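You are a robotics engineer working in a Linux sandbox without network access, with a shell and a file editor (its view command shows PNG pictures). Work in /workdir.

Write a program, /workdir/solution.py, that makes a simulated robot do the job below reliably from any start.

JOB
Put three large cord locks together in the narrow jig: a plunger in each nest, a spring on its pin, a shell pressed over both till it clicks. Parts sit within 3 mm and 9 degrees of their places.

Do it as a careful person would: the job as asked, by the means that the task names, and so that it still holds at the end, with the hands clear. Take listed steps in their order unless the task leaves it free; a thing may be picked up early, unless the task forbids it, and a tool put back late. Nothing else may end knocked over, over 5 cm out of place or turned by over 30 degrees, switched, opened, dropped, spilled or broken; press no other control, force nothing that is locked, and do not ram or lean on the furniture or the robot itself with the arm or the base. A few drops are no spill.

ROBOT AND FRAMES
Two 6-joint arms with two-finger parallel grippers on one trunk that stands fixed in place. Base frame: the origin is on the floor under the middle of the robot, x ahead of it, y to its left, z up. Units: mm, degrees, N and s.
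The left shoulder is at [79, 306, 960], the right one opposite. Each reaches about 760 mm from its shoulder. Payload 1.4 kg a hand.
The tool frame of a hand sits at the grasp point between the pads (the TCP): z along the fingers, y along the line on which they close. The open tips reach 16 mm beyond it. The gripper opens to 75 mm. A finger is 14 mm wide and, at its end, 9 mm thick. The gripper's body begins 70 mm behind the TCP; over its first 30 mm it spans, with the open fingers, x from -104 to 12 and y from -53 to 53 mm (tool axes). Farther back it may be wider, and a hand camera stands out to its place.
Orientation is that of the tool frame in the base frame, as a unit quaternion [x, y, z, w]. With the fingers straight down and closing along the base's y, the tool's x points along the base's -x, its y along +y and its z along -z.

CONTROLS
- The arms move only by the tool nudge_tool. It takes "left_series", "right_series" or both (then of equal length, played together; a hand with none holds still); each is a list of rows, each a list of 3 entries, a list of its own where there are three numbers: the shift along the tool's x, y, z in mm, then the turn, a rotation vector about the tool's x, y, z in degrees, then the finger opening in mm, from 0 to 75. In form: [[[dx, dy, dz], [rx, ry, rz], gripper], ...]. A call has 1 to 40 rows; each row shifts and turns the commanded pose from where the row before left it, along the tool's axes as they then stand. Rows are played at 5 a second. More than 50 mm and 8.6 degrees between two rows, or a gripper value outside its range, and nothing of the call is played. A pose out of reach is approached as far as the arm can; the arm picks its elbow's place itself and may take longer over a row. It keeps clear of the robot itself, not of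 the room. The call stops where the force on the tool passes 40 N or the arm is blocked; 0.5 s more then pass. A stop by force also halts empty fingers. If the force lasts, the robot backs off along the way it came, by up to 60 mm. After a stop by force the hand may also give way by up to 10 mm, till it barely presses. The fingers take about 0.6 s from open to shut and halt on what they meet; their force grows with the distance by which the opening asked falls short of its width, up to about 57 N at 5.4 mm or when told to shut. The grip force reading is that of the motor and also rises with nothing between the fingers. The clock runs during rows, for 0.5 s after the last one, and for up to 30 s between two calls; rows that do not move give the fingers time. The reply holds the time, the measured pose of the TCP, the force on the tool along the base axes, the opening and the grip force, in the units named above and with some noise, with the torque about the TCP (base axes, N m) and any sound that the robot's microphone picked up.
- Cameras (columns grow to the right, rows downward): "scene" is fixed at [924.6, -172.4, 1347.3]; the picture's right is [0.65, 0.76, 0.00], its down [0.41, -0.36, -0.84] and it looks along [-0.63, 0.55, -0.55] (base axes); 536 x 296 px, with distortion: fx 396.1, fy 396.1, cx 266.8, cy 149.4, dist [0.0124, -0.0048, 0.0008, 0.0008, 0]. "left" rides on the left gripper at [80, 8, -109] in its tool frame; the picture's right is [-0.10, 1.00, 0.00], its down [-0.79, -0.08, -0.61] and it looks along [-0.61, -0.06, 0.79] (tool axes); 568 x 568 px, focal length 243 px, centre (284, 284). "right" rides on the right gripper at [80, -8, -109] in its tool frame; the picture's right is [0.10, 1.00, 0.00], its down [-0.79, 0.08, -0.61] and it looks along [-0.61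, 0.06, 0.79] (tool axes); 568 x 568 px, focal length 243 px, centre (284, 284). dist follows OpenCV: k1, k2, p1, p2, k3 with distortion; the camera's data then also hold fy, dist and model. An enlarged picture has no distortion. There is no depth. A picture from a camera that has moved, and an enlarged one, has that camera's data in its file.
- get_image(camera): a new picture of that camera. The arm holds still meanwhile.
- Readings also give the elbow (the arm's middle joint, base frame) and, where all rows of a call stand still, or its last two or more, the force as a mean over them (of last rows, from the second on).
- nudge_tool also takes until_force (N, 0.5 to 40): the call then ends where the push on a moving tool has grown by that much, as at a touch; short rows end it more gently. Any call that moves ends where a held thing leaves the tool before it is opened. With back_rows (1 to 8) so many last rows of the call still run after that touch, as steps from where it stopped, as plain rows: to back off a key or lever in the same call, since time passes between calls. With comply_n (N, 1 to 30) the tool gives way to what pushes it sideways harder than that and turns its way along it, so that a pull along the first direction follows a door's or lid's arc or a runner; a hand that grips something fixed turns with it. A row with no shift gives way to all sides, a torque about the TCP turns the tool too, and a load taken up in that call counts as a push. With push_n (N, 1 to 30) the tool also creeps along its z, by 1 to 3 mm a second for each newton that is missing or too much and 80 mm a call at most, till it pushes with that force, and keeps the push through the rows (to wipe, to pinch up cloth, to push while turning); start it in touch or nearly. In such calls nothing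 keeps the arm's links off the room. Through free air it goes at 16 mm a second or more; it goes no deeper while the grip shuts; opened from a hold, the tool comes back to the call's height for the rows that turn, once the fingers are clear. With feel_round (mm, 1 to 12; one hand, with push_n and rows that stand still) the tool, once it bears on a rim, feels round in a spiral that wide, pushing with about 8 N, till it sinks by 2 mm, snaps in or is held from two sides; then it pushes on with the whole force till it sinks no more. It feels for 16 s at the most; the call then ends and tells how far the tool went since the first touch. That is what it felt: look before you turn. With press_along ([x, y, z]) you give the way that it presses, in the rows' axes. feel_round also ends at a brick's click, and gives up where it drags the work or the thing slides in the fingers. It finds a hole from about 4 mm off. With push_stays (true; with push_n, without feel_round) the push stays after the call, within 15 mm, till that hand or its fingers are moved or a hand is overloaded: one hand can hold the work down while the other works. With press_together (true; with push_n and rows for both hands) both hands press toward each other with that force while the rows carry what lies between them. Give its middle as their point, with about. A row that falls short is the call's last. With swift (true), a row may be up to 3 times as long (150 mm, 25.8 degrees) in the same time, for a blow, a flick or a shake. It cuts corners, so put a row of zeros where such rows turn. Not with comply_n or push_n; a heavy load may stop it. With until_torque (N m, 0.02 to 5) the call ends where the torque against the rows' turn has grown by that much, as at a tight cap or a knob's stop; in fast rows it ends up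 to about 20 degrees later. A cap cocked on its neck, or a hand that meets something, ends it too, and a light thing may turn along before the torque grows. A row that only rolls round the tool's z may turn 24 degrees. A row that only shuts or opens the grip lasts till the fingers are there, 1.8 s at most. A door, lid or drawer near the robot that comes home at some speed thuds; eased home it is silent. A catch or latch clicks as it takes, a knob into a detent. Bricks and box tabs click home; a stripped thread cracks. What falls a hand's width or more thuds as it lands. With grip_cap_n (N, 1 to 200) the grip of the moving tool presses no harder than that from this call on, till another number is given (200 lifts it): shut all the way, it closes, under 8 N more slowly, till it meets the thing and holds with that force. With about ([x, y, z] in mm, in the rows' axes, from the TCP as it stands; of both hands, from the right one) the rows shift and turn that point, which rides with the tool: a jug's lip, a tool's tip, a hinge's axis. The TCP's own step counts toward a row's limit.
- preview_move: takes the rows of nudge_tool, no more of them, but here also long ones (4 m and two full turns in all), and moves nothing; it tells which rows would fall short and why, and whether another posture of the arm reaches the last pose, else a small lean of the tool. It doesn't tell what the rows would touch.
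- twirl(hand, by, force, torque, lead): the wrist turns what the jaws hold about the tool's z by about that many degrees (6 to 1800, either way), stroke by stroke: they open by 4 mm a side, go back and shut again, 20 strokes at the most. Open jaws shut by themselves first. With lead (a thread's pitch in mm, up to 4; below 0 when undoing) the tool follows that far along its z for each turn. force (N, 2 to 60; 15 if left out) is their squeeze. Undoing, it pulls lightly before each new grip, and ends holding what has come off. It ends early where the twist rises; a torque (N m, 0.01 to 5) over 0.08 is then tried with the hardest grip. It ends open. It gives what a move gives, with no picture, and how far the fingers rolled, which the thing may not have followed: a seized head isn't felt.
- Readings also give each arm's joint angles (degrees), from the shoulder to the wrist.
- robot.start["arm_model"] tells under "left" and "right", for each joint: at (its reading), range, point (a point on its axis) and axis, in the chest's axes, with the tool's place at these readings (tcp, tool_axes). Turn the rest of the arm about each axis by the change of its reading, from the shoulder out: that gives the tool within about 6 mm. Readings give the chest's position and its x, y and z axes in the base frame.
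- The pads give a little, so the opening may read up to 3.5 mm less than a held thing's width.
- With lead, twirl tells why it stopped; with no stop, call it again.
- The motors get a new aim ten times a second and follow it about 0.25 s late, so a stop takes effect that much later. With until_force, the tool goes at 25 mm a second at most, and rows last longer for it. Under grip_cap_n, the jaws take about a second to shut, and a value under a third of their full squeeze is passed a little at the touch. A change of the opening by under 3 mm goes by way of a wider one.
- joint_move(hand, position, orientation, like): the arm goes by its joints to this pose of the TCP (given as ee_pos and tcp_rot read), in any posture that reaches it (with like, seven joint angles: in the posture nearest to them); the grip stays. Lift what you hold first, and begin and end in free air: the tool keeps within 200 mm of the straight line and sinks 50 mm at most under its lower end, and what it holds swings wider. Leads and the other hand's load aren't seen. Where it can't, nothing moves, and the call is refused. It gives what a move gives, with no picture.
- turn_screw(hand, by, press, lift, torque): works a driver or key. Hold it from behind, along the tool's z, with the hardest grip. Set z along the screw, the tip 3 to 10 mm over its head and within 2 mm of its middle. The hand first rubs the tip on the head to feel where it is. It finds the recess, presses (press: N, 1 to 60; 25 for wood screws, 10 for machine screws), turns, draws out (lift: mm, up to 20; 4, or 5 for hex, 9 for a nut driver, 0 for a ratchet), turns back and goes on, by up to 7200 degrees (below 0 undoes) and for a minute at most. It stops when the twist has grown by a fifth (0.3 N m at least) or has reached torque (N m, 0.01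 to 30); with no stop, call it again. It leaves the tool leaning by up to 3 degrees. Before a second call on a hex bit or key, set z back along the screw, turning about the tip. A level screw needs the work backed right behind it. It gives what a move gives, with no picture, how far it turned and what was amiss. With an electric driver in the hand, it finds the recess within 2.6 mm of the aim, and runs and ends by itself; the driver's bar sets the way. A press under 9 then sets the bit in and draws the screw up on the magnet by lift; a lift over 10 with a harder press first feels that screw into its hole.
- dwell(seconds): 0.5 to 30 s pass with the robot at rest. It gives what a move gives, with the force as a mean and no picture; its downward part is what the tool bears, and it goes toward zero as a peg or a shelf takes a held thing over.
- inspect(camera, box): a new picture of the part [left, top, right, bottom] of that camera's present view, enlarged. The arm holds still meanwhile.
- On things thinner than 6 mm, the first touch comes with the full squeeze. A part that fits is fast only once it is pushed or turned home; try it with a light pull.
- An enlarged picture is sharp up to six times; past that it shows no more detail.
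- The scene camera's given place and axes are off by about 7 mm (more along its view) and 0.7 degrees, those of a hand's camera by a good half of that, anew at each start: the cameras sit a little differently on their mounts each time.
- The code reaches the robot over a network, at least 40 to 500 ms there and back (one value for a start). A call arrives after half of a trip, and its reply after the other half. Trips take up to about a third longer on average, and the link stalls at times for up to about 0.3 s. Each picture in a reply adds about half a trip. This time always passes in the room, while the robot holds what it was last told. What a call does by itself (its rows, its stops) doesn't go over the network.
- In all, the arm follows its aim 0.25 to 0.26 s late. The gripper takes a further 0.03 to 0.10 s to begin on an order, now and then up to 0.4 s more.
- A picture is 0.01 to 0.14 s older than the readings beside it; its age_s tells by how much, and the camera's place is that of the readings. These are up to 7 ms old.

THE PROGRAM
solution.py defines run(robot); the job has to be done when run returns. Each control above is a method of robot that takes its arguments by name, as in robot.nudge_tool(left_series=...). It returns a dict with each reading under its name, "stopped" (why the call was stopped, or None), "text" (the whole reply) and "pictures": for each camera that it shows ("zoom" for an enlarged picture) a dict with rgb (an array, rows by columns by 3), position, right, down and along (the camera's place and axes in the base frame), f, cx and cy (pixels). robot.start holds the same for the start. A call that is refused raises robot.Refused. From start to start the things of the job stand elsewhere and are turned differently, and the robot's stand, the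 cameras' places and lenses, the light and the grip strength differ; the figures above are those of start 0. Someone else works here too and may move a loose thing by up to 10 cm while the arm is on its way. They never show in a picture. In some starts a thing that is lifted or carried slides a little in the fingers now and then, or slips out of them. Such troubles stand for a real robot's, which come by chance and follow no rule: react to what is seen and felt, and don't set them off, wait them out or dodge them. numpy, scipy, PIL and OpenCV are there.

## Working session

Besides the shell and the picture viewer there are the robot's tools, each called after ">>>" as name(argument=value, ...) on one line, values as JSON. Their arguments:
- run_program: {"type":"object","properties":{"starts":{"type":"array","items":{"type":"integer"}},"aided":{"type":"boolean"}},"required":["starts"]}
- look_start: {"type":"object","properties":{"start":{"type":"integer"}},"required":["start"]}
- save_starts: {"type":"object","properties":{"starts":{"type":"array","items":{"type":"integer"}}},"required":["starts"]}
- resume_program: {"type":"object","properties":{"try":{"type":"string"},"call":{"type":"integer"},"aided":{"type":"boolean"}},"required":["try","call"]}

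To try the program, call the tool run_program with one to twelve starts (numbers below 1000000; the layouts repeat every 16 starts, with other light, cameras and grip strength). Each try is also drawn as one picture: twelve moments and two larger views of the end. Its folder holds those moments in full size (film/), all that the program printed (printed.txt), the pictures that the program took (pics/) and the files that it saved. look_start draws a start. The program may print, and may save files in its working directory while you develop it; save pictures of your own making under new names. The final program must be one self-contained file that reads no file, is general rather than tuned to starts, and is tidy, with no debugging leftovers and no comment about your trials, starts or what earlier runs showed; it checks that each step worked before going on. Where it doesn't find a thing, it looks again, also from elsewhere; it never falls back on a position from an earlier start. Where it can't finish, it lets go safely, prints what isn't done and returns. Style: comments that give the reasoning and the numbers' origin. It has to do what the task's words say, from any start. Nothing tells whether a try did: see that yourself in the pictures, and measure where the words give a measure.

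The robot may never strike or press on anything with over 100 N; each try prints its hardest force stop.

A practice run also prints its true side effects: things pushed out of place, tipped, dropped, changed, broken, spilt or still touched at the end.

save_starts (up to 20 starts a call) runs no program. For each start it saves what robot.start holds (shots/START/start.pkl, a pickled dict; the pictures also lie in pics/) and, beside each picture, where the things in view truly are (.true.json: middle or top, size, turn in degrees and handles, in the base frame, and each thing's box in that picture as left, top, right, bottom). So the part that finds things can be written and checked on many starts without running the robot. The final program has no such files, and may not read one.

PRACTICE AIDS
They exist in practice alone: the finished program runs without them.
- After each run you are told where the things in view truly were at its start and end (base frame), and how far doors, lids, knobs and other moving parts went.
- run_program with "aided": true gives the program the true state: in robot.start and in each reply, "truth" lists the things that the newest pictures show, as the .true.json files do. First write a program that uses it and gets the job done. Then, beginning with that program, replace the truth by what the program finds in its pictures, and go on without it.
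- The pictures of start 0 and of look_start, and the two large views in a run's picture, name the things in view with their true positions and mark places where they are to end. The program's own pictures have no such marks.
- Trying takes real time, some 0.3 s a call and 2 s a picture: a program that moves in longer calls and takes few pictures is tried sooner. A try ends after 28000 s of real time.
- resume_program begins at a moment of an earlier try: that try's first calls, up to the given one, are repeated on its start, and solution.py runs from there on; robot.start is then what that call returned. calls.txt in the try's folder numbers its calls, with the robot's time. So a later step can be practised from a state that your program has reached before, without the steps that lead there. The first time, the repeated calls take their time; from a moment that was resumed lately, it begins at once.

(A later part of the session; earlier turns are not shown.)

```bash
cd /workdir/dev; cat p91_bench.py p92_job.py
```

```text
# ----------------------------------------------------------------------------
# The robot's picture of its work place. All poses are reckoned from the jig's.
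# ----------------------------------------------------------------------------
class Unfinished(Exception):
    """The job cannot go on."""


class Mishap(Exception):
    """A step has not worked: look again and try anew."""


class Bench:
    def __init__(self, robot):
        self.arms = [Arm(robot, hand) for hand in ('left', 'right')]
        self.scene = Camera(robot, 'scene', Node(View(robot.start['pictures']['scene']).read))
        self.blockers = [Node(np.eye(4), block(*b)) for b in (CROSS_BAR, MAST)]
        self.blockers += [n for arm in self.arms for n in (arm.body, arm.limbs)]
        for camera in (self.scene, *(arm.camera for arm in self.arms)):
            camera.blockers = camera.whole.blockers = self.blockers
        self.jig = self.board = self.leaflet = None
        self.parts = []

    def survey(self):
        for arm in self.arms:
            arm.calibrate()
            arm.follow(joint_line(arm.chain, arm.q, PARKED[arm.hand], 35))
        whole = self.scene.look()
        if not self.find_jig(self.scene, whole):
            raise Unfinished('the jig was not found')
        self.blockers += [Node(self.jig.T, block(*SIDEBOARD)), Node(self.jig.T @ NEXT_LEAFLET, LEAFLET)]
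        self.anchor()
        support, self.leaflet = find_leaflet(whole, self.jig.T)
        print('leaflet', round(support, 2), showgap(inv(self.jig.T) @ self.leaflet.T, np.eye(4)))
        self.blockers.append(self.leaflet)
        self.search(lambda: all(len(self.loose(kind)) >= 3 for kind in KINDS), 4)

    def find_jig(self, camera, whole):
        """The brown board stands out best. The jig is about 138 mm behind it."""
        green, brown, _ = colours(whole.rgb)
        for guess in slab_guesses(whole, brown, green, TABLE + BOARD_TOP, (110, 64), 3):
            view, found = camera.look(guess[:3, 3] + TABLE * Z, 170), []
            for turn in HALF_TURN:
                board = on_level(shift(0, 0, TABLE) @ guess @ pose(turn), BOARD)
                support = slide_fit([view], board, 30, 8)
                jig = on_level(board.T @ shift(0, 138, 0), JIG_PLAIN)
                found.append((support + slide_fit([view], jig, 45, 10, [board]), board, jig))
            support, self.board, self.jig = max(found, key=lambda f: f[0])
            if support > 1.3:
                return True
        return False

    def anchor(self):
        """Settle the scene camera, the jig and the board together; from then on they are given."""
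        cam, jig, board = self.scene.node, self.jig, self.board
        cam.reset(cam.local, spread(8, 0.8))
        jig.shape = JIG
        views = [self.scene.look(T[:3, 3], 70) for T in (jig.T, board.T)]
        pairs = [(v, b) for v in views for b in (board, jig)]
        fit(pairs, blurs=(4, 3, 2, 1))
        jig.reset(jig.local, None)
        fit(pairs, blurs=(2, 1))
        for node in (cam, board):
            node.reset(node.local, None)

    # --- What is where ------------------------------------------------------
    @property
    def things(self):
        return [self.jig, self.board, *self.parts]

    def loose(self, kind):
        return [p for p in self.parts if p.kind is kind and p.nest is None]

    def seated(self, kind, nest):
        return next((p for p in self.parts if p.kind is kind and p.nest == nest), None)

    def seat(self, kind, nest):
        """Where a part belongs: the spring and the shell go by the plunger, which has a little play."""
        plunger = None if kind is PLUNGER else self.seated(PLUNGER, nest)
        if plunger:
            return plunger.T @ shift(0, 0, kind.seat - PLUNGER.seat)
        return self.jig.T @ shift((nest - 1) * NEST_PITCH, 0, kind.seat)

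    def levels(self, point, margin):
        """The heights of the surfaces that lie within a margin of being under a point."""
        found, covered = [], False
        for thing, half, top in ((self.board, (110, 64), BOARD_TOP), (self.jig, (105, 26), NEST_FLOOR)):
            beyond = (np.abs(apply(inv(thing.T), point)[:2]) - half).max()
            found += [TABLE + top] * bool(beyond < margin)
            covered |= beyond < -margin
        return found + [TABLE] * (not covered)

    def allowed(self, points):
        """Where on the table a part of this job may lie."""
        return ((outside(prism(self.jig.T, *WORK, (0, 99)), points) < 0)
                & (outside(leaflet_prism(self.leaflet.T, 8), points * [1, 1, 0] + TABLE * Z) > 0))

    def space(self, without=(), nest=None):
        """The obstacles. Fingertips may come as close to the parts in `nest` as to the jig."""
        J, B = self.jig.T, self.board.T
        parts = [p for p in self.parts if p not in without]
        floors = [prism(J, *MAT, (0, 0)), prism(B, (-110, 110), (-64, 64), (0, BOARD_TOP)),
                  prism(J, (-105, 105), (-26, 26), (0, NEST_FLOOR)), prism(J, (-128, 128), (-12, 12), (0, 6))]
        floors += [prism(J, (x - 19.7, x + 19.7), (-7.2, 7.2), (0, NEST_RIM)) for x in NEST_PITCH * np.arange(-1, 2)]
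        floors += [prism_round(p) for p in parts if nest is not None and p.nest == nest]
        others = [prism_round(p) for p in parts if nest is None or p.nest != nest]
        others += [prism(B, *holder) for holder in BOARD_HOLDERS]
        # What was not measured closely gets a margin.
        others += [leaflet_prism(self.leaflet.T, 12), leaflet_prism(J @ NEXT_LEAFLET, 12), prism(J, *SIDEBOARD, 15),
                   prism(J, *NEXT_PLACE, 5), prism(np.eye(4), *CROSS_BAR, 10)]
        return Space(floors, others)

    def spots(self, step, inset):
        return apply(self.jig.T, grid(*[np.arange(low + inset, high - inset, step) for low, high in WORK], [1.0]))

    def free_spots(self):
        """A dozen places on the mat, well apart, where a part can be set down in the scene camera's sight."""
        spots = self.spots(15, 50)
        room = self.space().gaps(spots)[:, 1:].min(1)
        seen = self.scene.whole.inside(self.scene.whole.project(spots), 12) & ~hidden(
            spots, self.scene.node.T[:3, 3], [self.jig, self.board, *self.blockers[:2], *self.blockers[6:]])
        merit = np.minimum(room, 90) - 30 * ~seen - 0.05 * np.linalg.norm(spots - self.jig.T[:3, 3], axis=1)
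        spots, merit = spots[room > 33], merit[room > 33]
        return [spots[k] - Z for k in peaks(spots, merit, 70, 12)]

    # --- Looking ------------------------------------------------------------
    def travel(self, arm, q, held=None):
        """Go to joint readings, with the other arm out of the way."""
        for other in self.arms:
            if other is not arm and np.abs(other.q - PARKED[other.hand]).max() > 5 * DEG:
                self.drive(other, PARKED[other.hand])
        self.drive(arm, q, held)

    def drive(self, arm, q, held=None):
        path = route(arm, q, self.space(), held)
        if path is None:
            raise Mishap('no clear way')
        if arm.follow(path) or norm(gap(arm.chain.forward(q), arm.read)[:3]) > 20:
            raise Mishap('the arm did not get there: ' + arm.heard)

    def vantage(self, target, arms, merit=lambda eye: 0.0):
        """Bring a hand's camera to where it looks down on a point past its fingers, and fix its pose."""
        options, space = [], self.space()
        for arm in arms:
            toward = heading(arm.chain.points[0] - target)
            views = grid([230, 290, 370, 470, 580], [28, 40, 52], [-70, -45, -20, 0, 20, 45, 70])
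            tools = []
            for far, slant, side in views:
                R = rot(Z * (toward + side * DEG)) @ rot(Y * slant * DEG)
                tool = R @ rot(X * np.pi) @ rot(Y * 12 * DEG)
                tools.append(pose(tool, target + far * R[:, 2] - tool @ arm.given_mount[:3, 3]))
            q, room = arm.chain.inverse(np.array(tools))
            clear = np.minimum(space.hand(np.array(tools), hand_balls(60), 40).min(0), space.links(arm.chain, q))
            for k in np.nonzero((room > 6 * DEG) & (q[:, 2] > 40 * DEG) & (clear > 35))[0]:
                eye = apply(tools[k], arm.given_mount[:3, 3])
                options.append((merit(eye) - views[k] @ [1 / 300, 0, 0] - abs(views[k, 2]) / 400
                                - 0.2 * (not arm.error.places), arm, q[k]))
        if not options:
            raise Mishap('no place to look from')
        _, arm, q = max(options, key=lambda o: o[0])
        self.travel(arm, q)
        self.fix(arm)
        return arm

    def fix(self, arm):
        """Find the hand's true pose from a whole picture of the jig and the board."""
        view = arm.look()
        restore = remember([arm.tool])
        # Before the first fix the readings may be 6 degrees off, later under 2.
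        support = register(view, arm.tool, [self.jig, self.board], 2 if arm.error.places else 7, self.parts,
                           1 if arm.error.places else 3)
        print('  fix', arm.hand, round(support, 2), showgap(arm.tool.T, arm.tool.prior))
        if support < 0.72:
            restore()
        arm.sync()
        return support >= 0.72

    def introduce(self, arm):
        """An arm does no fine work before its readings have been checked against the jig."""
        for x in (0, 80, -80):
            if not arm.error.places:
                self.vantage(apply(self.jig.T, [x, -70, 0]), [arm])
        if not arm.error.places:
            raise Mishap('the hand did not find the jig')

    def note(self, view):
        found = find_parts(view, self.allowed, self.levels, self.parts, [self.jig, self.board])
        for p in found:
            print('  found', p.kind.name, apply(inv(self.jig.T), p.T[:3, 3]).round(1), p.T[:3, 3].round(), 'up', p.T[2, :3].round(1), np.round(p.share, 2))
        self.parts += found

    def search(self, enough, tries):
        """Look for loose parts with the scene camera, then with the hands where that one cannot see."""
        spots = self.spots(10, 0)
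        spots = spots[self.allowed(spots)]
        spots[:, 2] = [self.levels(s, 0)[0] + 4 for s in spots]

        def shown(view):
            return view.inside(view.project(spots)) & ~view.blocked(spots, self.things)

        seen = shown(self.scene.whole)
        self.note(self.scene.scan(np.r_[spots[seen], spots[seen] + 30 * Z], 3.0))
        # A spring is easily missed against the jig and the board, and most parts lie near them.
        nearness = np.exp(-(np.linalg.norm(spots - apply(self.jig.T, [0, -60, 0]), axis=1) / 220) ** 2)
        chance = nearness * np.where(seen, 0.04 + 0.2 * (self.space().gaps(spots)[:, 1:3].min(1) < 20), 1)
        close = np.linalg.norm(spots[:, None] - spots[None, ::3], axis=2) < 100
        for _ in range(tries):
            if enough():
                return
            k = (chance @ close).argmax()
            near = close[:, k]
            try:
                arm = self.vantage(spots[::3][k], self.arms, lambda eye: 3 * np.average(
                    ~hidden(spots[near], eye, [*self.things, self.leaflet]), weights=chance[near]))
                if not arm.error.places:
                    self.introduce(arm)
                    continue
                whole = arm.camera.whole
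                view = arm.camera.scan(spots[near & whole.inside(whole.project(spots))], 3.2)
                self.note(view)
                chance[shown(view)] *= 0.15
            except Mishap as trouble:
                print('  search:', trouble)
            chance[near] *= 0.4


# ----------------------------------------------------------------------------
# Taking and placing.
# ----------------------------------------------------------------------------
def miss(goal, actual, point=(0, 0, 0)):
    """How far a point (mm) and the turn (degrees) are off, in the goal's axes."""
    D = inv(goal) @ actual
    return np.r_[apply(D, point) - point, rotvec(D[:3, :3]) / DEG]


def nearest_twin(kind, T, like):
    twins = T @ kind.twins
    return twins[(twins[:, :3, :3] * like[:3, :3]).sum((1, 2)).argmax()]


# Where a part pauses on its way down: mm over its place, and how far its lower end may be off there
# (x, y, z in mm, then degrees). The limits are about half of what the chamfers take up.
STAGES = {
    PLUNGER: [(10.0, (1.0, 0.7, 1.3, 2.0, 2.5, 2.0))],
    SPRING: [(12.3, (0.7, 0.7, 1.5, 4.0, 5.0, 180))],
    SHELL: [(26.0, (2.0, 0.6, 1.3, 2.0, 3.0, 2.0)), (17.0, (1.0, 0.6, 1.3, 2.0, 2.5, 1.5))],
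}


class Job:
    def __init__(self, robot):
        self.bench = Bench(robot)
        self.arm = self.held = None

    def watch(self, bodies, seek=2.0):
        """Look with the hand's camera and the scene camera, and fit the hand and these bodies anew."""
        bench, arm = self.bench, self.arm
        middle = np.mean([apply(arm.tool.T, FINGER_TIP * Z)] + [b.T[:3, 3] for b in bodies], 0)
        own, scene = arm.look(middle, 45), bench.scene.look(middle, 40)
        for body in bodies:
            if body is self.held:
                # It may slide and turn between the pads, but hardly any other way.
                body.loosen([0.4, 0.03, 0.4], [0.1, 1.5, 0.1])
            else:
                body.loosen([0.15, 0.15, 0.03], [0.3, 0.3, 0.01 if body.kind is SPRING else 0.5])
        sights = [(own, bench.jig, seek), (own, bench.board, seek), (scene, arm.body, seek)]
        sights += [(view, body, seek) for body in bodies for view in (scene, own)]
        result = observe(sights, bench.things)
        print('    watch', self.bench.scene.robot.n, ' '.join('-' if r is None else f'{r:.2f}' for r in result), '| tool', showgap(arm.tool.T, arm.tool.prior),
              *[f'| {b.kind.name} {showgap(b.local, b.prior)}' for b in bodies])
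        shot(self.bench.scene.robot.n, [own, scene], [bench.jig, bench.board, arm.body, *bodies])
        return {body: max((r for r in result[3 + 2 * k:5 + 2 * k] if r is not None), default=None)
                for k, body in enumerate(bodies)}

    def settle(self, goal, error, limits, bodies, tries=6):
        """Move to goal(), look and correct, till error() is within the limits."""
        arm = self.arm
        for k in range(tries):
            far = norm(gap(goal(), arm.tool.T)[:3])
            if arm.descend(goal()):
                raise Mishap('the hand was stopped: ' + arm.heard)
            seen = self.watch(bodies)
            print('   miss', error().round(1), 'was', round(far, 1), 'F', arm.reply[arm.hand + '_ft_force'])
            if 0 in seen.values():
                raise Mishap('a part is not where it should be')
            # The joints' slack is of the order of the limits, so these widen a little with each try.
            if (np.abs(error()) < np.array(limits) * (1 + 0.12 * k)).all():
                return
        raise Mishap('the hand did not settle')

    def confirm(self, part):
        """Identify a part anew, from close by and from two sides. Returns it, or None if it is not there."""
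        bench, arm = self.bench, self.arm
        bench.fix(arm)
        own, scene = arm.look(part.T[:3, 3], 55), bench.scene.look(part.T[:3, 3], 40)
        bench.parts.remove(part)
        observe([(own, bench.jig, 2), (own, bench.board, 2), (scene, arm.body, 3)], bench.things)
        arm.sync()
        kinds = [SPRING] if part.kind is SPRING else [PLUNGER, SHELL]
        found = identify([own, scene], own.project(part.T[:3, 3]), kinds, bench.levels, bench.things)
        if found is None:
            shot(bench.scene.robot.n, [own, scene], [bench.jig, bench.board, arm.body, part])
            bench.note(own)
            return None
        bench.parts.append(found)
        observe([(own, found, 0), (scene, found, 0)], bench.things)
        print('  confirm', bench.scene.robot.n, found.kind.name, found.share, showgap(nearest_twin(found.kind, found.T, part.T), part.T))
        shot(bench.scene.robot.n, [own, scene], [bench.jig, bench.board, arm.body, found])
        return found

    def grasp_pose(self, move):
        costs, tools = grasp_costs(move.arm, move.part.kind, move.part.T, self.bench.space(without=[move.part]),
                                   self.bench.scene.node.T[:3, 3])
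        return costs[move.key], tools[move.key]

    def pick(self, move):
        """Take the part. Returns False if it turns out to lie otherwise than the plan has it."""
        bench, arm, part, kind = self.bench, move.arm, move.part, move.part.kind
        self.arm, width = arm, grasps(kind)[1][move.key]
        bench.introduce(arm)
        cost, tool = self.grasp_pose(move)
        lowest = apply(tool, finger_shape(width).corners)[:, 2].min()
        over = apply(part.T, kind.shape.corners)[:, 2].max() - lowest
        arm.opening = width + 12
        bench.travel(arm, arm.joints(shift(0, 0, over + 22) @ tool))
        move.part = self.confirm(part)
        if move.part is None or move.part.kind is not kind:
            return False
        change = miss(part.T, nearest_twin(kind, move.part.T, part.T))
        part, (now, tool) = move.part, self.grasp_pose(move)
        if norm(change[:3]) > 8 or norm(change[3:]) > 15 or not now < cost + 2:
            return False
        key, space = inv(part.T) @ tool, bench.space(without=[part])
        play = max(p for p in (PLAY, 4.5, 6.0)
                   if p == PLAY or space.hand(tool[None], hand_balls(width, p))[1, 0] > 4)
        arm.opening = width + 2 * play
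        slack = 1.0 if kind is SPRING else 1.5
        for height, limits in ((over + 3, (2.5, play - 2, 2.5, 4, 5, 4)), (0, (slack, 1.3, slack, 3, 4, 3))):
            def goal():
                return shift(0, 0, height) @ part.T @ key
            self.settle(goal, lambda: miss(goal(), arm.tool.T, 12 * Z), limits, [part])
        before = inv(arm.tool.T) @ part.T
        arm.grip(width - kind.squeeze, 3)
        print('  grip', arm.width, arm.reply[arm.hand + '_grip_force'])
        if not width - kind.squeeze + 0.8 < arm.width < width + 1.5:
            raise Mishap('the grip is not as wide as the part')
        # The pads centre the part and square it up.
        axis = key[:3, 1]
        held = pose(swing(before[:3, :3] @ axis, Y) @ before[:3, :3], before[:3, 3] * [1, 0, 1])
        part.parent, self.held = arm.tool, part
        part.reset(held, spread([1.0, 0.2, 1.0], [1.0, 3.0, 1.0]))
        if arm.rise(over + 12):
            raise Mishap('the lift was stopped: ' + arm.heard)
        if not self.watch([part], 3)[part]:
            raise Mishap('the part is not in the hand')
        return True

    def place(self, target, nest):
        """Bring the held part down on a free spot (nest is None) or into its place, and let go."""
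        bench, arm, part, kind = self.bench, self.arm, self.held, self.held.kind
        below = [p for p in bench.parts if nest is not None and p.nest == nest]
        stages = STAGES[kind] if nest is not None else [(4.0, (6, 6, 1.5, 2.5, 2.5, 180))]
        twin = inv(target) @ self.best_twin(target, nest)

        def seat():
            return (target if nest is None else bench.seat(kind, nest)) @ twin

        def goal():
            return shift(0, 0, height) @ seat() @ inv(part.local)

        def error():
            # In level axes, at the part's lower end.
            level = pose(seat()[:3, :3] @ twin[:3, :3].T if nest is not None else None, seat()[:3, 3] + height * Z)
            return miss(level, part.T @ inv(seat()) @ shift(0, 0, -height) @ level, -kind.height(seat()[:3, :3]) * Z)

        height = stages[0][0] + 14
        bench.travel(arm, arm.joints(goal()), part)
        bench.fix(arm)
        self.watch([*below, part], 4)
        for height, limits in stages:
            self.settle(goal, error, limits, [*below, part])
        if nest is not None and kind is SHELL:
            self.press(nest, below)
        else:
            height = kind.drop - 0.5 if nest is not None else -0.5
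            self.settle(goal, error, (2.5, 2.5, 5.0, 9, 9, 180), [*below, part], 2)
        self.let_go()
        part.nest = nest
        self.watch([*below, part], 3)
        if nest is not None:
            print('  seated', miss(bench.seat(kind, nest), nearest_twin(kind, part.T, bench.seat(kind, nest))).round(1))

    def best_twin(self, target, nest):
        """Of the target's twins, the one that the hand reaches best with the part as it holds it."""
        kind, key = self.held.kind, self.key
        space = self.bench.space(without=[self.held], nest=nest)
        raised = shift(0, 0, kind.drop if nest is not None else 0)
        costs, tools = grasp_costs(self.arm, kind, raised @ target, space, self.bench.scene.node.T[:3, 3])
        return nearest_twin(kind, target, tools[key] @ self.held.local)

    def press(self, nest, below):
        arm = self.arm
        arm.grip(0, 3)
        for k in range(14):
            q = arm.chain.inverse(shift(0, 0, -2.5) @ arm.chain.forward(arm.rest))[0]
            stopped = arm.follow(arm.line(arm.rest, q, 1.3), np.zeros((9, 3)))
            self.watch([below[0], self.held])
            print('   press', k, miss(below[0].T, nearest_twin(SHELL, self.held.T, below[0].T)).round(1), arm.reply[arm.hand + '_ft_force'], arm.heard.split('\n')[0][:150], [l for l in arm.heard.split('\n') if 'ound' in l or 'lick' in l])
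            if stopped or 'lick' in arm.heard:
                print(arm.heard)
                break
        arm.follow(arm.line(arm.rest, arm.q, 2.5), np.zeros((90, 3)))

    def let_go(self):
        arm, part = self.arm, self.held
        arm.grip(arm.width + 10, 3)
        T = part.T
        part.parent, self.held = None, None
        part.reset(T, spread([1, 1, 2], 3))
        lowest = apply(arm.tool.T, finger_shape(arm.width).corners)[:, 2].min()
        arm.rise(apply(T, part.shape.corners)[:, 2].max() - lowest + 14)

    def step(self, kind, nest):
        bench = self.bench
        for _ in range(8):
            if not bench.loose(kind):
                bench.search(lambda: bench.loose(kind), 6)
            t0 = _time.process_time()
            move = Planner(bench, kind, nest).first_transfer(bench.loose(kind))
            if move is None:
                raise Unfinished(f'no way was found to bring a {kind.name} to nest {nest + 1}')
            print(f'{kind.name} {nest}: t={bench.scene.robot.t:.0f} call {bench.scene.robot.n} {move.arm.hand} cost {move.cost:.1f} final {move.final} from', move.part.T[:3, 3].round(), 'axis', grasps(kind)[0][move.key][:3, 1], 'along', grasps(kind)[0][move.key][:3, 2], f'cpu {_time.process_time() - t0:.1f}')
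            self.key = move.key
            if self.pick(move):
                self.place(move.target, nest if move.final else None)
                if move.final:
                    return
```

```bash
cd /workdir/dev; cat x_rec.py x_exp.py e13.py e8.py t36.py env.py lg.sh ws.py
```

```text
# ---- development only: record and replay -----------------------------------
import pickle as _pk, os as _os, time as _time, traceback as _tb
class Rec:
    """Records all calls. With `old`, the first `upto` replies come from that log."""
    def __init__(s, robot, old=None, upto=None):
        s.r = robot; s.n = 0; s.old = []; s.live = robot is not None
        if old:
            f = open(old, 'rb'); s.start = _pk.load(f)
            try:
                while upto is None or len(s.old) < upto: s.old.append(_pk.load(f))
            except EOFError: pass
        else: s.start = robot.start
        s.Refused = robot.Refused if robot is not None else type('Refused', (Exception,), {})
        if s.live: s.f = open('rec.pkl', 'wb'); _pk.dump(dict(s.start), s.f)
        s.t = 0
    def __getattr__(s, name):
        def call(**k):
            if s.n < len(s.old):
                nm, ko, r = s.old[s.n]
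                if nm != name or k.get('camera') != ko.get('camera') or set(k) != set(ko): raise SystemExit(f'replay diverged at {s.n + 1}: {name} {list(k)} {k.get("camera")} vs {nm} {list(ko)} {ko.get("camera")}')
                k = ko
            elif not s.live: raise SystemExit('end of log')
            else: r = dict(getattr(s.r, name)(**k))
            s.n += 1; s.t = r.get('time', s.t); s.last = (name, k, r)
            if s.live: _pk.dump((name, k, r), s.f); s.f.flush()
            return r
        return call
def showgap(A, B):
    d = gap(A, B); return f'{d[:3].round(1)} {(d[3:] / DEG).round(1)}'
def draw(view, bodies, up=1, gamma=0.7, step=5, crop=None):
    im = (255 * (view.rgb / 255.) ** gamma).astype(np.uint8); im = cv2.resize(im, None, fx=up, fy=up, interpolation=cv2.INTER_CUBIC)
    for b in bodies:
        p = b.shape.probe(view, b, bodies, 4, step)
        if not p.n: continue
        s = p.pull(np.zeros(p.n), 1.0)[1]
        for (u, v), k in zip(getattr(p, 'marks', p.uv), np.resize(s, len(getattr(p, 'marks', p.uv)))):
            cv2.circle(im, (int(round(((u + .5) * up - .5) * 8)), int(round(((v + .5) * up - .5) * 8))), 6, (255, 255, 0) if k > .5 else (255, 0, 0), -1, cv2.LINE_AA, 3)
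    if crop is not None: im = im[crop[1] * up:crop[3] * up, crop[0] * up:crop[2] * up]
    return im
np.set_printoptions(precision=2, suppress=True, linewidth=220)
import builtins as _b
_logf = []
def print(*a, **k):
    if not _logf: _logf.append(open('log.txt', 'w'))
    _b.print(*a, **k, file=_logf[0]); _logf[0].flush()
    if _os.environ.get('ECHO'): _b.print(*a, **k)
def shot(n, views, bodies):
    ims = [draw(v, bodies, step=6) for v in views]; h = max(i.shape[0] for i in ims)
    ims = [cv2.resize(i[:, 120:416] if i.shape[0] < 400 else i, (h, h), interpolation=cv2.INTER_CUBIC) for i in ims]
    im = np.hstack(ims); cv2.putText(im, str(n), (4, 22), 0, .8, (255, 0, 255), 2)
    cv2.imwrite(f'w{n:04d}.jpg', im[..., ::-1])
def down(yaw,tilt=0,side=0):
    c,s=np.cos(yaw*DEG),np.sin(yaw*DEG)
    x=np.array([c,s,0]); z=np.array([0,0,-1.]); y=np.cross(z,x)
    return np.c_[x,y,z]@rot([0,tilt*DEG,0])@rot([side*DEG,0,0])
def jgo(a,T,**k):
    q=a.joints(T); n=int(max(abs(q-a.q).max()/DEG/6,norm(gap(T,a.tool.T)[:3])/35))+1
    s=a.follow([a.q+(q-a.q)*(i+1)/n for i in range(n)],**k)
    if s: print('STOP',s)
def up(a,z=830):
    T=a.tool.T.copy()
    if T[2,3]<z-5: T[2,3]=z; a.go(T,20,rest=0)
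def over(a,T,z=830):
    up(a,z); H=T.copy(); H[2,3]=max(z,T[2,3]); jgo(a,H,rest=0); a.go(T,15)
def calibrate(a,R):
    v0=View(R.start['pictures'][a.hand],a.camera.node); f0=Node(np.eye(4),finger_shape(R.start[a.hand+'_width']),parent=a.tool)
    a.camera.node.reset(a.given_mount,spread(4,.5))
    p=fit([(v0,f0)],blurs=(6,4,2,1),step=3,seek=10)
    a.opening=14.; a.grip(14,4); v=a.look(apply(a.tool.T,[0,0,0]),36); f=Node(np.eye(4),finger_shape(a.width),parent=a.tool); v.blockers=[]
    p=fit([(v,f),(v0,f0)],blurs=(4,2,1,1),step=3,seek=3); print(a.hand,'mount',showgap(a.camera.node.local,a.given_mount),[round(x.support(),2) for x in p],np.sqrt(np.diag(a.camera.node.cov))*[1,1,1,57,57,57])
    a.camera.node.reset(a.camera.node.local,None); a.tool.reset(a.tool.prior,a.tool.prior_cov)
def save(name,views,bodies):
    cv2.imwrite(name+'.png',np.hstack([draw(v,bodies) for v in views])[...,::-1])
def run(robot,old=None):
    R=Rec(robot,old); job=Job(R); B=job.bench
    try:
        B.survey(); arm=job.arm=B.arms[0]; B.introduce(arm); J=B.jig.T
        arm.opening=8.
        def at(yaw,tilt,x,y,z):
            Rr=J[:3,:3]@down(yaw,tilt); T=pose(Rr,[0,0,0]); c=apply(T,finger_shape(8).corners); 
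            return pose(Rr,apply(J,[x,y,z])-Rr@[0,0,16]-Z*(c[:,2].min()-(Rr@[0,0,16])[2]))
        def rep(tag,ztop=17.5):
            arm.tool.reset(arm.tool.local,arm.tool.cov); arm.travel+=200
            job.watch([],3); c=apply(inv(J)@arm.tool.T,finger_shape(arm.width).corners)
            E=apply(inv(J)@arm.tool.T,finger_shape(arm.width).edges[:,:2]); P=(E[:,:1]+(E[:,1:]-E[:,:1])*np.linspace(0,1,300)[:,None]).reshape(-1,3); P=P[P[:,2]<ztop]
            print(tag,R.n,'lowest',c[:,2].min().round(2),'gap to wall',(-26-P[:,1].max()).round(2) if len(P) else None,'F',arm.reply['left_ft_force'])
        def push(d):
            q=arm.chain.inverse(shift(J[:3,:3]@d)@arm.chain.forward(arm.rest))[0]; r=arm.rest
            arm.follow(arm.line(r,q,2.0)+[q],np.zeros((90,3))); return r
        for name,yaw,tilt,y0 in (('thick',180,-15,-42),('front',90,0,-46),('front tilt',90,-15,-46),('back',270,-15,-46)):
            T=at(yaw,tilt,40,y0,40)
            if arm.chain.inverse(T)[1]<0.05: print(name,'no reach'); continue
            try: B.travel(arm,arm.joints(T))
            except Mishap as e: print(name,e); continue
            B.fix(arm)
            for z in (13.5,6):
                arm.descend(at(yaw,tilt,40,y0,z)); rep(f'{name} {z} free'); 
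                E=apply(inv(J)@arm.tool.T,finger_shape(arm.width).edges[:,:2]); P=(E[:,:1]+(E[:,1:]-E[:,:1])*np.linspace(0,1,300)[:,None]).reshape(-1,3); P=P[P[:,2]<17.5]
                g=-26-P[:,1].max(); r=push([0,g+4,0]); rep(f'{name} {z} pushed'); arm.follow(arm.line(arm.rest,r,4),np.zeros((90,3)))
            arm.rise(40)
        for tilt in (0,-25,-45):
            T=at(180,tilt,30,-50,25); B.travel(arm,arm.joints(T)); B.fix(arm); arm.descend(at(180,tilt,30,-50,5)); rep(f'table {tilt} free'); r=push([0,0,-8]); rep(f'table {tilt} pushed'); arm.follow(arm.line(arm.rest,r,4),np.zeros((90,3))); arm.rise(30)
    except (Mishap,Unfinished) as e: print('END',repr(e))
    except Exception: print(_tb.format_exc())
def run(robot,old=None):
    R=Rec(robot,old); job=Job(R)
    try:
        job.bench.survey()
        for kind in KINDS: job.step(kind,0)
    except (Mishap,Unfinished) as e: print('END',repr(e))
    except Exception: print(_tb.format_exc())
from t33 import *
class Fake:
    def __init__(s,st): s.start=st
def world(k):
    st,L=lr(k); b=BN[k]; B=Bench(Fake(st)); J=b['jig']; C=J@inv(jig_true(k))
    B.scene.node.reset(b['cam'],None); B.jig=Node(J,JIG); B.board=Node(b['board'],BOARD); B.leaflet=Node(b['leaflet'],LEAFLET)
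    B.blockers+=[Node(J,block(*SIDEBOARD)),Node(J@NEXT_LEAFLET,LEAFLET),B.leaflet]
    for a in B.arms: a.sync(a.chain.forward(PARKED[a.hand]))
    for t in TR[k]:
        kind=[x for x in KINDS if x.name in t['name']][0]; Rz=rot(Z*t['yaw']*DEG); c=np.array(t['centre'])
        rest=np.eye(3) if t['tilt']<20 else rot(Y*np.pi/2) if kind is PLUNGER and c[2]>754 else rot(X*np.pi/2)
        if t['tilt']>20 and kind is SPRING: Rz=rot(Z*(t['yaw']+90)*DEG)
        c[2]=(749 if t['foot_top_z'][0]>745 else 740)+kind.height(rest); B.parts.append(Part(kind,C@pose(Rz@rest,c),spread(1,1)))
    return B
def tilt(T): return np.arcsin(-T[2,0])/DEG
def play(B,order,verbose=True):
    tot=0
    for kind,nest in order:
        for _ in range(4):
            t0=time.time(); P=Planner(B,kind,nest); m=P.first_transfer(B.loose(kind))
            if m is None: print('  NO PLAN',kind.name,nest,'last',P.last.min(),[round(P.costs(p.T,B.space(without=[p])).min(),1) for p in B.loose(kind)]); B.loose(kind)[0].reset(P.seat,None); B.loose(kind)[0].nest=nest; break
            eye=B.scene.node.T[:3,3]; c1,t1=grasp_costs(m.arm,kind,m.part.T,B.space(without=[m.part]),eye); c2,t2=grasp_costs(m.arm,kind,m.target@shift(kind.drop*Z*m.final),B.space(without=[m.part],nest=nest if m.final else None),eye)
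            ax='xyz'[np.abs(grasps(kind)[0][m.key][:3,1]).argmax()]
            print(f'{kind.name[:2]}{nest}{"" if m.final else "*"}:{m.arm.hand[0]}{ax} {tilt(t1[m.key]):.0f}/{tilt(t2[m.key]):.0f} {c1[m.key]:.1f}+{c2[m.key]:.1f}'+(f' [{time.time()-t0:.0f}s]' if time.time()-t0>3 else ''),end=' | ')
            m.part.reset(m.target,spread(1,1))
            if m.final: m.part.nest=nest; break
    print()
LEAF=[(k,0) for k in KINDS]+[(k,n) for k in KINDS for n in(1,2)]
if __name__=='__main__':
  for k in map(int,sys.argv[1:]):
    print(k,end=': '); play(world(k),LEAF)
import glob as _g
for _f in sorted(_g.glob('/workdir/dev/p[0-9]*_*.py'))+['/workdir/dev/tools.py']:
    exec(compile(open(_f).read(),_f,'exec'))
#!/bin/bash
# usage: lg.sh 019_start0  -> compact log
grep -v "^  found\|^leaflet" /workdir/runs/$1*/log.txt | sed 's/np.float64//g; s/\[ /[/g; s/  */ /g; s/-0\. /0 /g; s/-0\.\]/0]/g; s/0\. /0 /g; s/0\.\]/0]/g' | cut -c1-${2:-170}
import sys,glob,cv2,numpy as np
run=glob.glob(f'/workdir/runs/{sys.argv[1]}*')[0]; fs=sorted(glob.glob(run+'/w*.jpg'))
want=[int(x) for x in sys.argv[2:]]
if len(want)==1 and want[0]<0: fs=fs[want[0]:]
else: fs=[f for f in fs if int(f[-8:-4]) in want]
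ims=[cv2.resize(cv2.imread(f),(760,380),interpolation=cv2.INTER_AREA) for f in fs]
if len(ims)%2: ims.append(ims[0]*0)
cv2.imwrite('/workdir/pics/m.png',np.vstack([np.hstack(ims[i:i+2]) for i in range(0,len(ims),2)]))
```

View /workdir/start0/pics/000_scene.png

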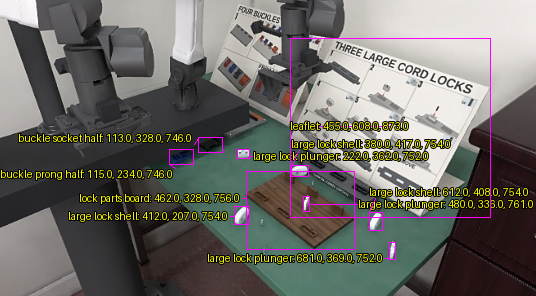

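```bash
cd /workdir/dev; ./lg.sh 020_start0 200 | head -70; cat t33.py | head -30; cat tools.py | head -60
```

```text
plunger 0: t=10 call 24 left cost 0.1 final True from [472. 335. 760] axis [0 1. 0] along [0.36 0 -0.93] cpu 0.3
 fix left 0.96 [-10.1 -1.6 3.6] [0.8 -1. 0.8]
 fix left 0.94 [0.1 2.1 -1.2] [0.5 0.2 -0.1]
 confirm 30 plunger (0.9717146595003711, 0.9406749398082093) [0.6 -0.6 0.5] [-0.2 0.3 -0.3]
 watch 33 - 0.92 0.82 0.94 0.92 | tool [-0.3 -0.4 -0.8] [0 -0.1 0.1] | plunger [0 0 0] [-0.2 0.1 -0.1]
 miss [-1.6 2.7 0.6 -0.3 -0.1 0 ] was 17.4 F [-1.2, -0.8, 1.9]
 watch 36 - 0.89 0.85 0.92 0.90 | tool [0.3 -0.4 0.2] [0 -0.1 -0.1] | plunger [0 0 0] [-0.1 0.2 -0.1]
 miss [-1.3 0.4 -0.1 -0.6 -0.2 0 ] was 16.7 F [-0.6, -0.4, 2.7]
 grip 5.4 25.1
 watch 40 - 0.93 0.88 0.97 0.88 | tool [-0.2 -0.2 -0.5] [0 0 0] | plunger [-0.3 -0.1 -0.7] [0.9 -0.1 0 ]
 fix left 0.91 [-0.6 1.6 -0.8] [-0.3 0 0.3]
 watch 44 0.89 0.97 0.61 1.00 0.89 | tool [-0.6 0.6 -0.5] [-0.3 0 0 ] | plunger [-0.4 0 0.7] [-0.3 0 -0.2]
 watch 47 0.91 0.97 0.61 1.00 0.95 | tool [-0.5 -0.9 0.4] [-0.1 0.1 -0.1] | plunger [-0.4 0 0.7] [-0.2 -0.3 -0.1]
 miss [2.2 0.4 0.5 0.2 -0.1 -0.1] was 13.0 F [0.2, 0.2, 2.0]
 watch 50 0.92 0.98 0.58 1.00 0.94 | tool [-0.2 0.3 0 ] [0 0 0] | plunger [-0.1 0 0.3] [-0.1 0.2 0 ]
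 miss [-0.7 -1. 0.7 0.1 0.6 -0.2] was 2.2 F [-1.7, -0.2, 1.7]
 watch 53 0.92 0.97 0.63 0.99 0.96 | tool [-0.3 0.2 0 ] [0 0 0] | plunger [0 0 -0.1] [-0.1 -0.1 0 ]
 miss [-0.5 0.3 -0.5 -0.4 -0.1 0.2] was 1.4 F [-0.1, -1.3, 3.0]
 watch 56 0.87 0.96 0.63 0.98 0.98 | tool [-0.1 -0.3 0.1] [0 0 0] | plunger [-0.1 0 0.1] [-0.1 -0.1 0 ]
 miss [-0.5 0.2 0.8 -0.3 -0.3 0.2] was 10.0 F [-1.1, -1.2, 3.3]
 watch 60 0.90 0.96 0.57 0.96 0.99 | tool [-0.5 0.5 0 ] [0 0.1 0.1] | plunger [0.2 0 0.7] [0.2 -0.1 0.1]
 seated [-0.3 0.3 -0.1 -0.3 -0.4 0.2]
spring 0: t=99 call 60 left cost 0.0 final True from [423. 407. 748.] axis [0 1. 0] along [0.31 0 -0.95] cpu 0.7
 fix left 0.93 [-0.7 0.5 1.1] [-0.3 -0.2 0 ]
 confirm 64 spring ((0.955549284530693), (0.9826227658945933)) [-0.5 0.3 -0.1] [0.2 0 0 ]
 watch 67 - 0.96 0.87 0.98 1.00 | tool [1.2 -0.6 -0.7] [0 0.1 0.1] | spring [0 -0.2 -0.3] [0.2 -0.1 0 ]
 miss [-1.5 -0.5 0.9 0.1 -0.1 0.1] was 20.1 F [-0.3, 0.0, 2.8]
 watch 70 - 0.96 0.88 1.00 1.00 | tool [0.4 -0.2 0.1] [0.1 0 0 ] | spring [-0.1 0 -0.1] [-0.1 0 0 ]
 miss [-1.5 0.2 -0.1 -0.2 -0.1 0.2] was 10.6 F [-0.4, -0.4, 3.5]
 watch 73 - 0.96 0.87 1.00 1.00 | tool [-0.1 -0.2 0 ] [0 0 0] | spring [0 0 0] [0.1 0 0 ]
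 miss [1.5 0.1 -0.1 0.1 0.4 -0.1] was 1.4 F [-4.0, -1.6, 2.5]
 watch 76 - 0.96 0.88 1.00 1.00 | tool [0 0.3 -0.2] [0 0 0] | spring [0.1 -0.1 0 ] [0 0 0]
 miss [0.3 0.5 -0.5 -0.1 0.2 0 ] was 1.5 F [-0.2, 0.6, 2.7]
 grip 4.1 19.5
 watch 80 0.91 0.00 0.88 0.98 1.00 | tool [0.7 -0.4 -0.1] [0 0 -0.1] | spring [-0.4 0 -1.2] [0.1 -3.6 0 ]
 fix left 0.89 [0.3 0.4 0.1] [0 0 0.1]
 watch 84 0.92 0.93 0.77 0.99 0.96 1.00 0.99 | tool [0 -0.5 -0.8] [-0.2 -0.1 0.1] | plunger [-0.2 -0.1 0 ] [-0.3 0.3 -0.3] | spring [0 -0.1 0.2] [0.2 -1.1 0 ]
 watch 87 0.91 0.95 0.78 0.99 0.93 0.99 0.81 | tool [0.5 -0.2 0.2] [0 -0.1 0 ] | plunger [0 0 0] [-0.2 -0.1 0 ] | spring [0.1 0 0.4] [-0.1 2. 0 ]
 miss [-2.1 -0.8 -0.1 -1.1 -1.4 0.5] was 12.2 F [-0.4, 0.1, 2.2]
 watch 90 0.91 0.95 0.74 0.99 0.96 1.00 0.81 | tool [-0.1 -0.2 -0.4] [0 0 0] | plunger [0 0 0] [-0.2 -0.1 0 ] | spring [-0.1 0 0.4] [-0.2 1.2 0.1]
 miss [-1.6 0.5 0.2 -1. -0.8 0.2] was 2.8 F [-4.2, -3.4, 1.9]
 watch 93 0.91 0.97 0.81 1.00 0.95 0.99 0.88 | tool [0.1 -0.2 0.1] [0 0 0] | plunger [0 0 0] [-0.1 0 0 ] | spring [-0.1 0 0 ] [-0.1 -0.3 0 ]
 miss [-0.2 0.6 -0.4 0.3 0 -0.3] was 2.2 F [-1.1, -2.3, 2.4]
 watch 96 0.90 0.96 0.77 0.98 0.93 0.95 0.95 | tool [0.2 -0.2 0.1] [0 0 0] | plunger [-0.1 -0.8 0.1] [0.9 -0.7 0.2] | spring [-0.3 0 0 ] [0.1 0.4 0 ]
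 miss [0.5 0.3 1.1 1. -1. -0.5] was 9.4 F [0.4, -1.0, 2.8]
 watch 100 0.92 0.98 0.85 0.98 0.94 0.98 0.97 | tool [0.1 0 -0.1] [0 0 0] | plunger [0.1 0.4 0 ] [-0.6 0.4 -0.1] | spring [0.9 0.1 -3.3] [-0.1 -0.7 -0.1]
 seated [-0.5 0 -0.9 0.6 0.3 -0.6]
shell 0: t=162 call 100 left cost 0.6 final True from [404. 205. 754.] axis [0 1. 0] along [0.54 0 -0.84] cpu 0.3
 fix left 0.94 [-2.8 1.8 1. ] [-0.1 -0.2 -0.2]
 confirm 104 shell (0.9970704389300554, 0.9610229844584365) [0.3 -0.4 0.4] [2.6 0.9 -0.7]
 watch 107 - - 0.85 0.96 0.94 | tool [-0.1 0.9 -0.1] [0.1 0.1 0 ] | shell [0 0 0] [0.4 0.1 -0.2]
 miss [1.4 -1.1 -0.6 0.2 -0.4 -0.1] was 20.4 F [-0.7, 0.2, 3.7]
 watch 110 - - 0.83 0.98 0.81 | tool [-0.2 0.4 0.3] [0.1 0 0 ] | shell [0 0 0] [0.2 0.1 0 ]
 miss [2.2 -1. -0.1 -0.1 -0.1 0.3] was 22.4 F [0.3, 1.0, 2.4]
 watch 113 - - 0.80 0.98 0.80 | tool [-0.3 -0.1 0 ] [0.1 0 0 ] | shell [0.1 0 0 ] [0 0.1 -0.2]
 miss [2. -2. 0.3 0 0.2 -0.5] was 2.4 F [-3.5, -0.2, 1.5]
 watch 116 - - 0.83 0.99 0.82 | tool [0 0.1 0.1] [0.1 0 0 ] | shell [-0.1 0 0 ] [0.1 0 0.1]
 miss [0.5 -1. 0.3 0 0.2 -0.5] was 2.8 F [-3.8, 1.6, 2.0]
 grip 11.5 57.0
 watch 120 - - 0.95 1.00 0.68 | tool [0.4 0.5 0.2] [0 0 0] | shell [0 0 -1.1] [0.4 2.6 -0.1]
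 fix left 0.9 [-0.5 0.8 -1.4] [0.1 0.1 0.2]
 watch 124 0.90 0.97 0.87 0.98 0.97 1.00 0.97 0.94 0.99 | tool [0 0.3 -0.6] [-0.1 -0.1 0.1] | plunger [0.2 0.3 0 ] [0.1 0.2 0.1] | spring [-0.1 0.3 0.5] [-0.7 -0.9 0.4] | shell [0 0 1.] [-0.1 -4.1 0.1
 watch 127 0.90 0.97 0.00 0.99 0.96 0.98 0.97 0.99 0.99 | tool [-0.2 -0.5 0.2] [0 0 -0.1] | plunger [0.1 0 0 ] [0.2 0.2 0.1] | spring [-0.1 0.2 0 ] [1.5 0.9 0.5] | shell [-0.4 0 0.7] [0 -0.9 0.1]
 miss [-2.3 0.5 -0.3 0.3 1.4 0 ] was 10.5 F [-0.4, -0.1, 2.1]
 watch 130 0.91 0.97 0.00 0.99 0.95 0.92 0.92 0.99 0.99 | tool [0 -0.8 0.3] [0 0 -0.1] | plunger [0 0 0] [0.1 0 0.1] | spring [0 0.1 0 ] [1. 0.5 0.2] | shell [-0.2 0 0.3] [0 -0.4 0.1]
 miss [-1.5 0.9 -0.5 0.3 0.6 -0.2] was 1.7 F [-4.2, -1.7, 2.0]
 watch 133 0.93 0.98 0.00 0.96 0.94 0.99 0.90 0.97 0.97 | tool [0 0.1 0.1] [0 0 0] | plunger [0 0 0] [0.1 0 0.2] | spring [0 0 0] [0.8 0.5 0.1] | shell [-0.1 0 0.2] [0 -0.5 0.1]
 miss [-0.3 0.8 0.9 0 0.5 -0.3] was 1.6 F [-0.8, 0.4, 2.3]
 watch 136 0.93 0.98 0.00 0.97 0.95 1.00 0.89 0.98 0.99 | tool [0.1 0.2 0.1] [0 0 0] | plunger [0 0 0] [-0.1 0 -0.1] | spring [0 0 -0.1] [0.6 0.5 0 ] | shell [-0.1 0 0.1] [0 -0.1 0 ]
 miss [0.6 0 -0.3 0.1 0.1 0 ] was 1.1 F [-0.2, -0.4, 2.7]
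from t31 import *
import time
BN=pickle.load(open('bench.pkl','rb')); TR=pickle.load(open('truth.pkl','rb'))
def setup(k):
    st,L=lr(k); b=BN[k]; cam=Node(b['cam']); J=b['jig']
    blockers=[Node(np.eye(4),block(*CROSS_BAR)),Node(J,block(*SIDEBOARD)),Node(J@NEXT_LEAFLET,LEAFLET)]
    return st,L,b,cam,J,blockers
if __name__=='__main__':
  ims=[]
  for k in range(16):
    st,L,b,cam,J,bl=setup(k)
    v=View([r for n,kw,r in L[b['n']:] if n=='get_image'][0]['pictures']['scene'],cam,bl)
    t0=time.time(); s,lf=find_leaflet(v,J)
    tt=[t for n,kw,r in L for t in r.get('truth',[]) if t['name']=='leaflet' and apply(inv(jig_true(k)),t['centre'])[0]>-300][0]
    T=J@inv(jig_true(k))@pose(rot(Z*tt['yaw']*DEG),[*tt['centre'][:2],740]); BN[k]['leaflet']=T
    print(k,round(s,2),showgap(lf.T,T),round(time.time()-t0,1)); ims.append(draw(v,[lf]))
  pickle.dump(BN,open('bench.pkl','wb'))
  sheet(ims,4,size=400)
import json,glob,pickle,os,sys
from PIL import Image
def loadpic(run,n,cam=None):
    if isinstance(run,str) and run.startswith('shots'): f=f'/workdir/{run}/pics/000_{cam}.png'
    else: f=sorted(glob.glob(f'/workdir/runs/{run}*/pics/{n:03d}_{cam or "*"}.png'))[0]
    p=json.load(open(f[:-4]+'.json')); p['rgb']=np.array(Image.open(f).convert('RGB')); return p
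def draw(view,bodies,up=1,gamma=0.7,step=5,crop=None):
    im=(255*(view.rgb/255.)**gamma).astype(np.uint8); im=cv2.resize(im,None,fx=up,fy=up,interpolation=cv2.INTER_CUBIC)
    for b in bodies:
        p=b.shape.probe(view,b,bodies,4,step)
        if not p.n: continue
        s=p.pull(np.zeros(p.n),1.0)[1]
        for (u,v),k in zip(p.uv,s):
            cv2.circle(im,(int(round(((u+.5)*up-.5)*8)),int(round(((v+.5)*up-.5)*8))),6,(255,255,0) if k>.5 else (255,0,0),-1,cv2.LINE_AA,3)
    if crop is not None: im=im[crop[1]*up:crop[3]*up,crop[0]*up:crop[2]*up]
    return im
def sheet(ims,cols=3,out='/workdir/pics/m.png',size=None):
    if size: ims=[cv2.resize(i,(size,int(size*i.shape[0]/i.shape[1])),interpolation=cv2.INTER_AREA) for i in ims]
    w=max(i.shape[1] for i in ims); h=max(i.shape[0] for i in ims)
    W=np.zeros((h*((len(ims)+cols-1)//cols),w*min(cols,len(ims)),3),np.uint8)
    for k,i in enumerate(ims):
        if i.ndim==2: i=np.dstack([i]*3)
        W[(k//cols)*h:(k//cols)*h+i.shape[0],(k%cols)*w:(k%cols)*w+i.shape[1]]=i
    Image.fromarray(W).save(out)
np.set_printoptions(precision=2,suppress=True,linewidth=170)
from scipy.spatial import cKDTree
def calib(pairs,P,free,blurs=(4,3,2,1.5,1,1),others=(),sig=2.0,verbose=True):
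    """bodies have .make(P)->Shape"""
    bodies=list({id(b):b for b in [b for _,b in pairs]+list(others)}.values())
    nodes=list({id(n):n for v,b in pairs for n in (v.cam,b) if n.info is not None}.values())
    slot={id(n):slice(6*k,6*k+6) for k,n in enumerate(nodes)}; N=6*len(nodes); size=N+len(free); P0=dict(P)
    for blur in blurs:
        makers={b.make for b in bodies}
        base={m:m(P) for m in makers}
        for b in bodies: b.shape=base[b.make]
        eps=0.05
        pert={m:[m(dict(P,**{k:P[k]+eps})) for k in free] for m in makers}
        probes=[p for p in (Probe(v,b,bodies,2.5*blur+2,4) for v,b in pairs) if p.n]
        H0,g0,rows=np.zeros((size,size)),np.zeros(size),[]
        for n in nodes: H0[slot[id(n)],slot[id(n)]]=n.info; g0[slot[id(n)]]=n.info@gap(n.prior,n.T)
        for k,name in enumerate(free): H0[N+k,N+k]=1/sig**2; g0[N+k]=(P0[name]-P[name])/sig**2
        for p in probes:
            J=np.zeros((p.n,size))
            for n,part in((p.body,p.by_body),(p.view.cam,p.by_cam)):
                if n.info is not None: J[:,slot[id(n)]]=part
            bi=inv(p.body.T); eye=apply(bi,p.view.cam.T[:3,3]); loc=apply(bi,p.points); pl=p.by_body[:,:3]@p.body.T[:3,:3]
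            for k,s in enumerate(pert[p.body.make]):
                if s.edges.shape==p.body.shape.edges.shape and np.allclose(s.edges,p.body.shape.edges): continue
                a,b,n0,n1=s.edges.transpose(1,0,2); sight=unit(eye-(a+b)/2); f0,f1=(n0*sight).sum(1),(n1*sight).sum(1)
                seen=(f0*f1<0)|(s.sharp&(np.minimum(f0,f1)>0.1)); a=a[seen]; d=b[seen]-a
                t=np.clip(((loc[:,None]-a)*d).sum(2)/(d*d).sum(1),0,1); q=a+t[...,None]*d-loc[:,None]
                dist=np.linalg.norm(q,axis=2); j=dist.argmin(1); q=q[np.arange(p.n),j]
                J[:,N+k]=np.where(dist.min(1)<1.5,np.clip((q*pl).sum(1)/eps,-3*np.linalg.norm(pl,axis=1),3*np.linalg.norm(pl,axis=1)),0)
            rows.append(J)
        d=np.zeros(size)
        for _ in range(8):
            H,g=H0.copy(),g0.copy()
            for p,J in zip(probes,rows):
                t,s=p.pull(J@d,blur); JW=J.T*(s/max(2.,blur)**2); H+=JW@J; g+=JW@t
            d=np.linalg.solve(H,g)
```

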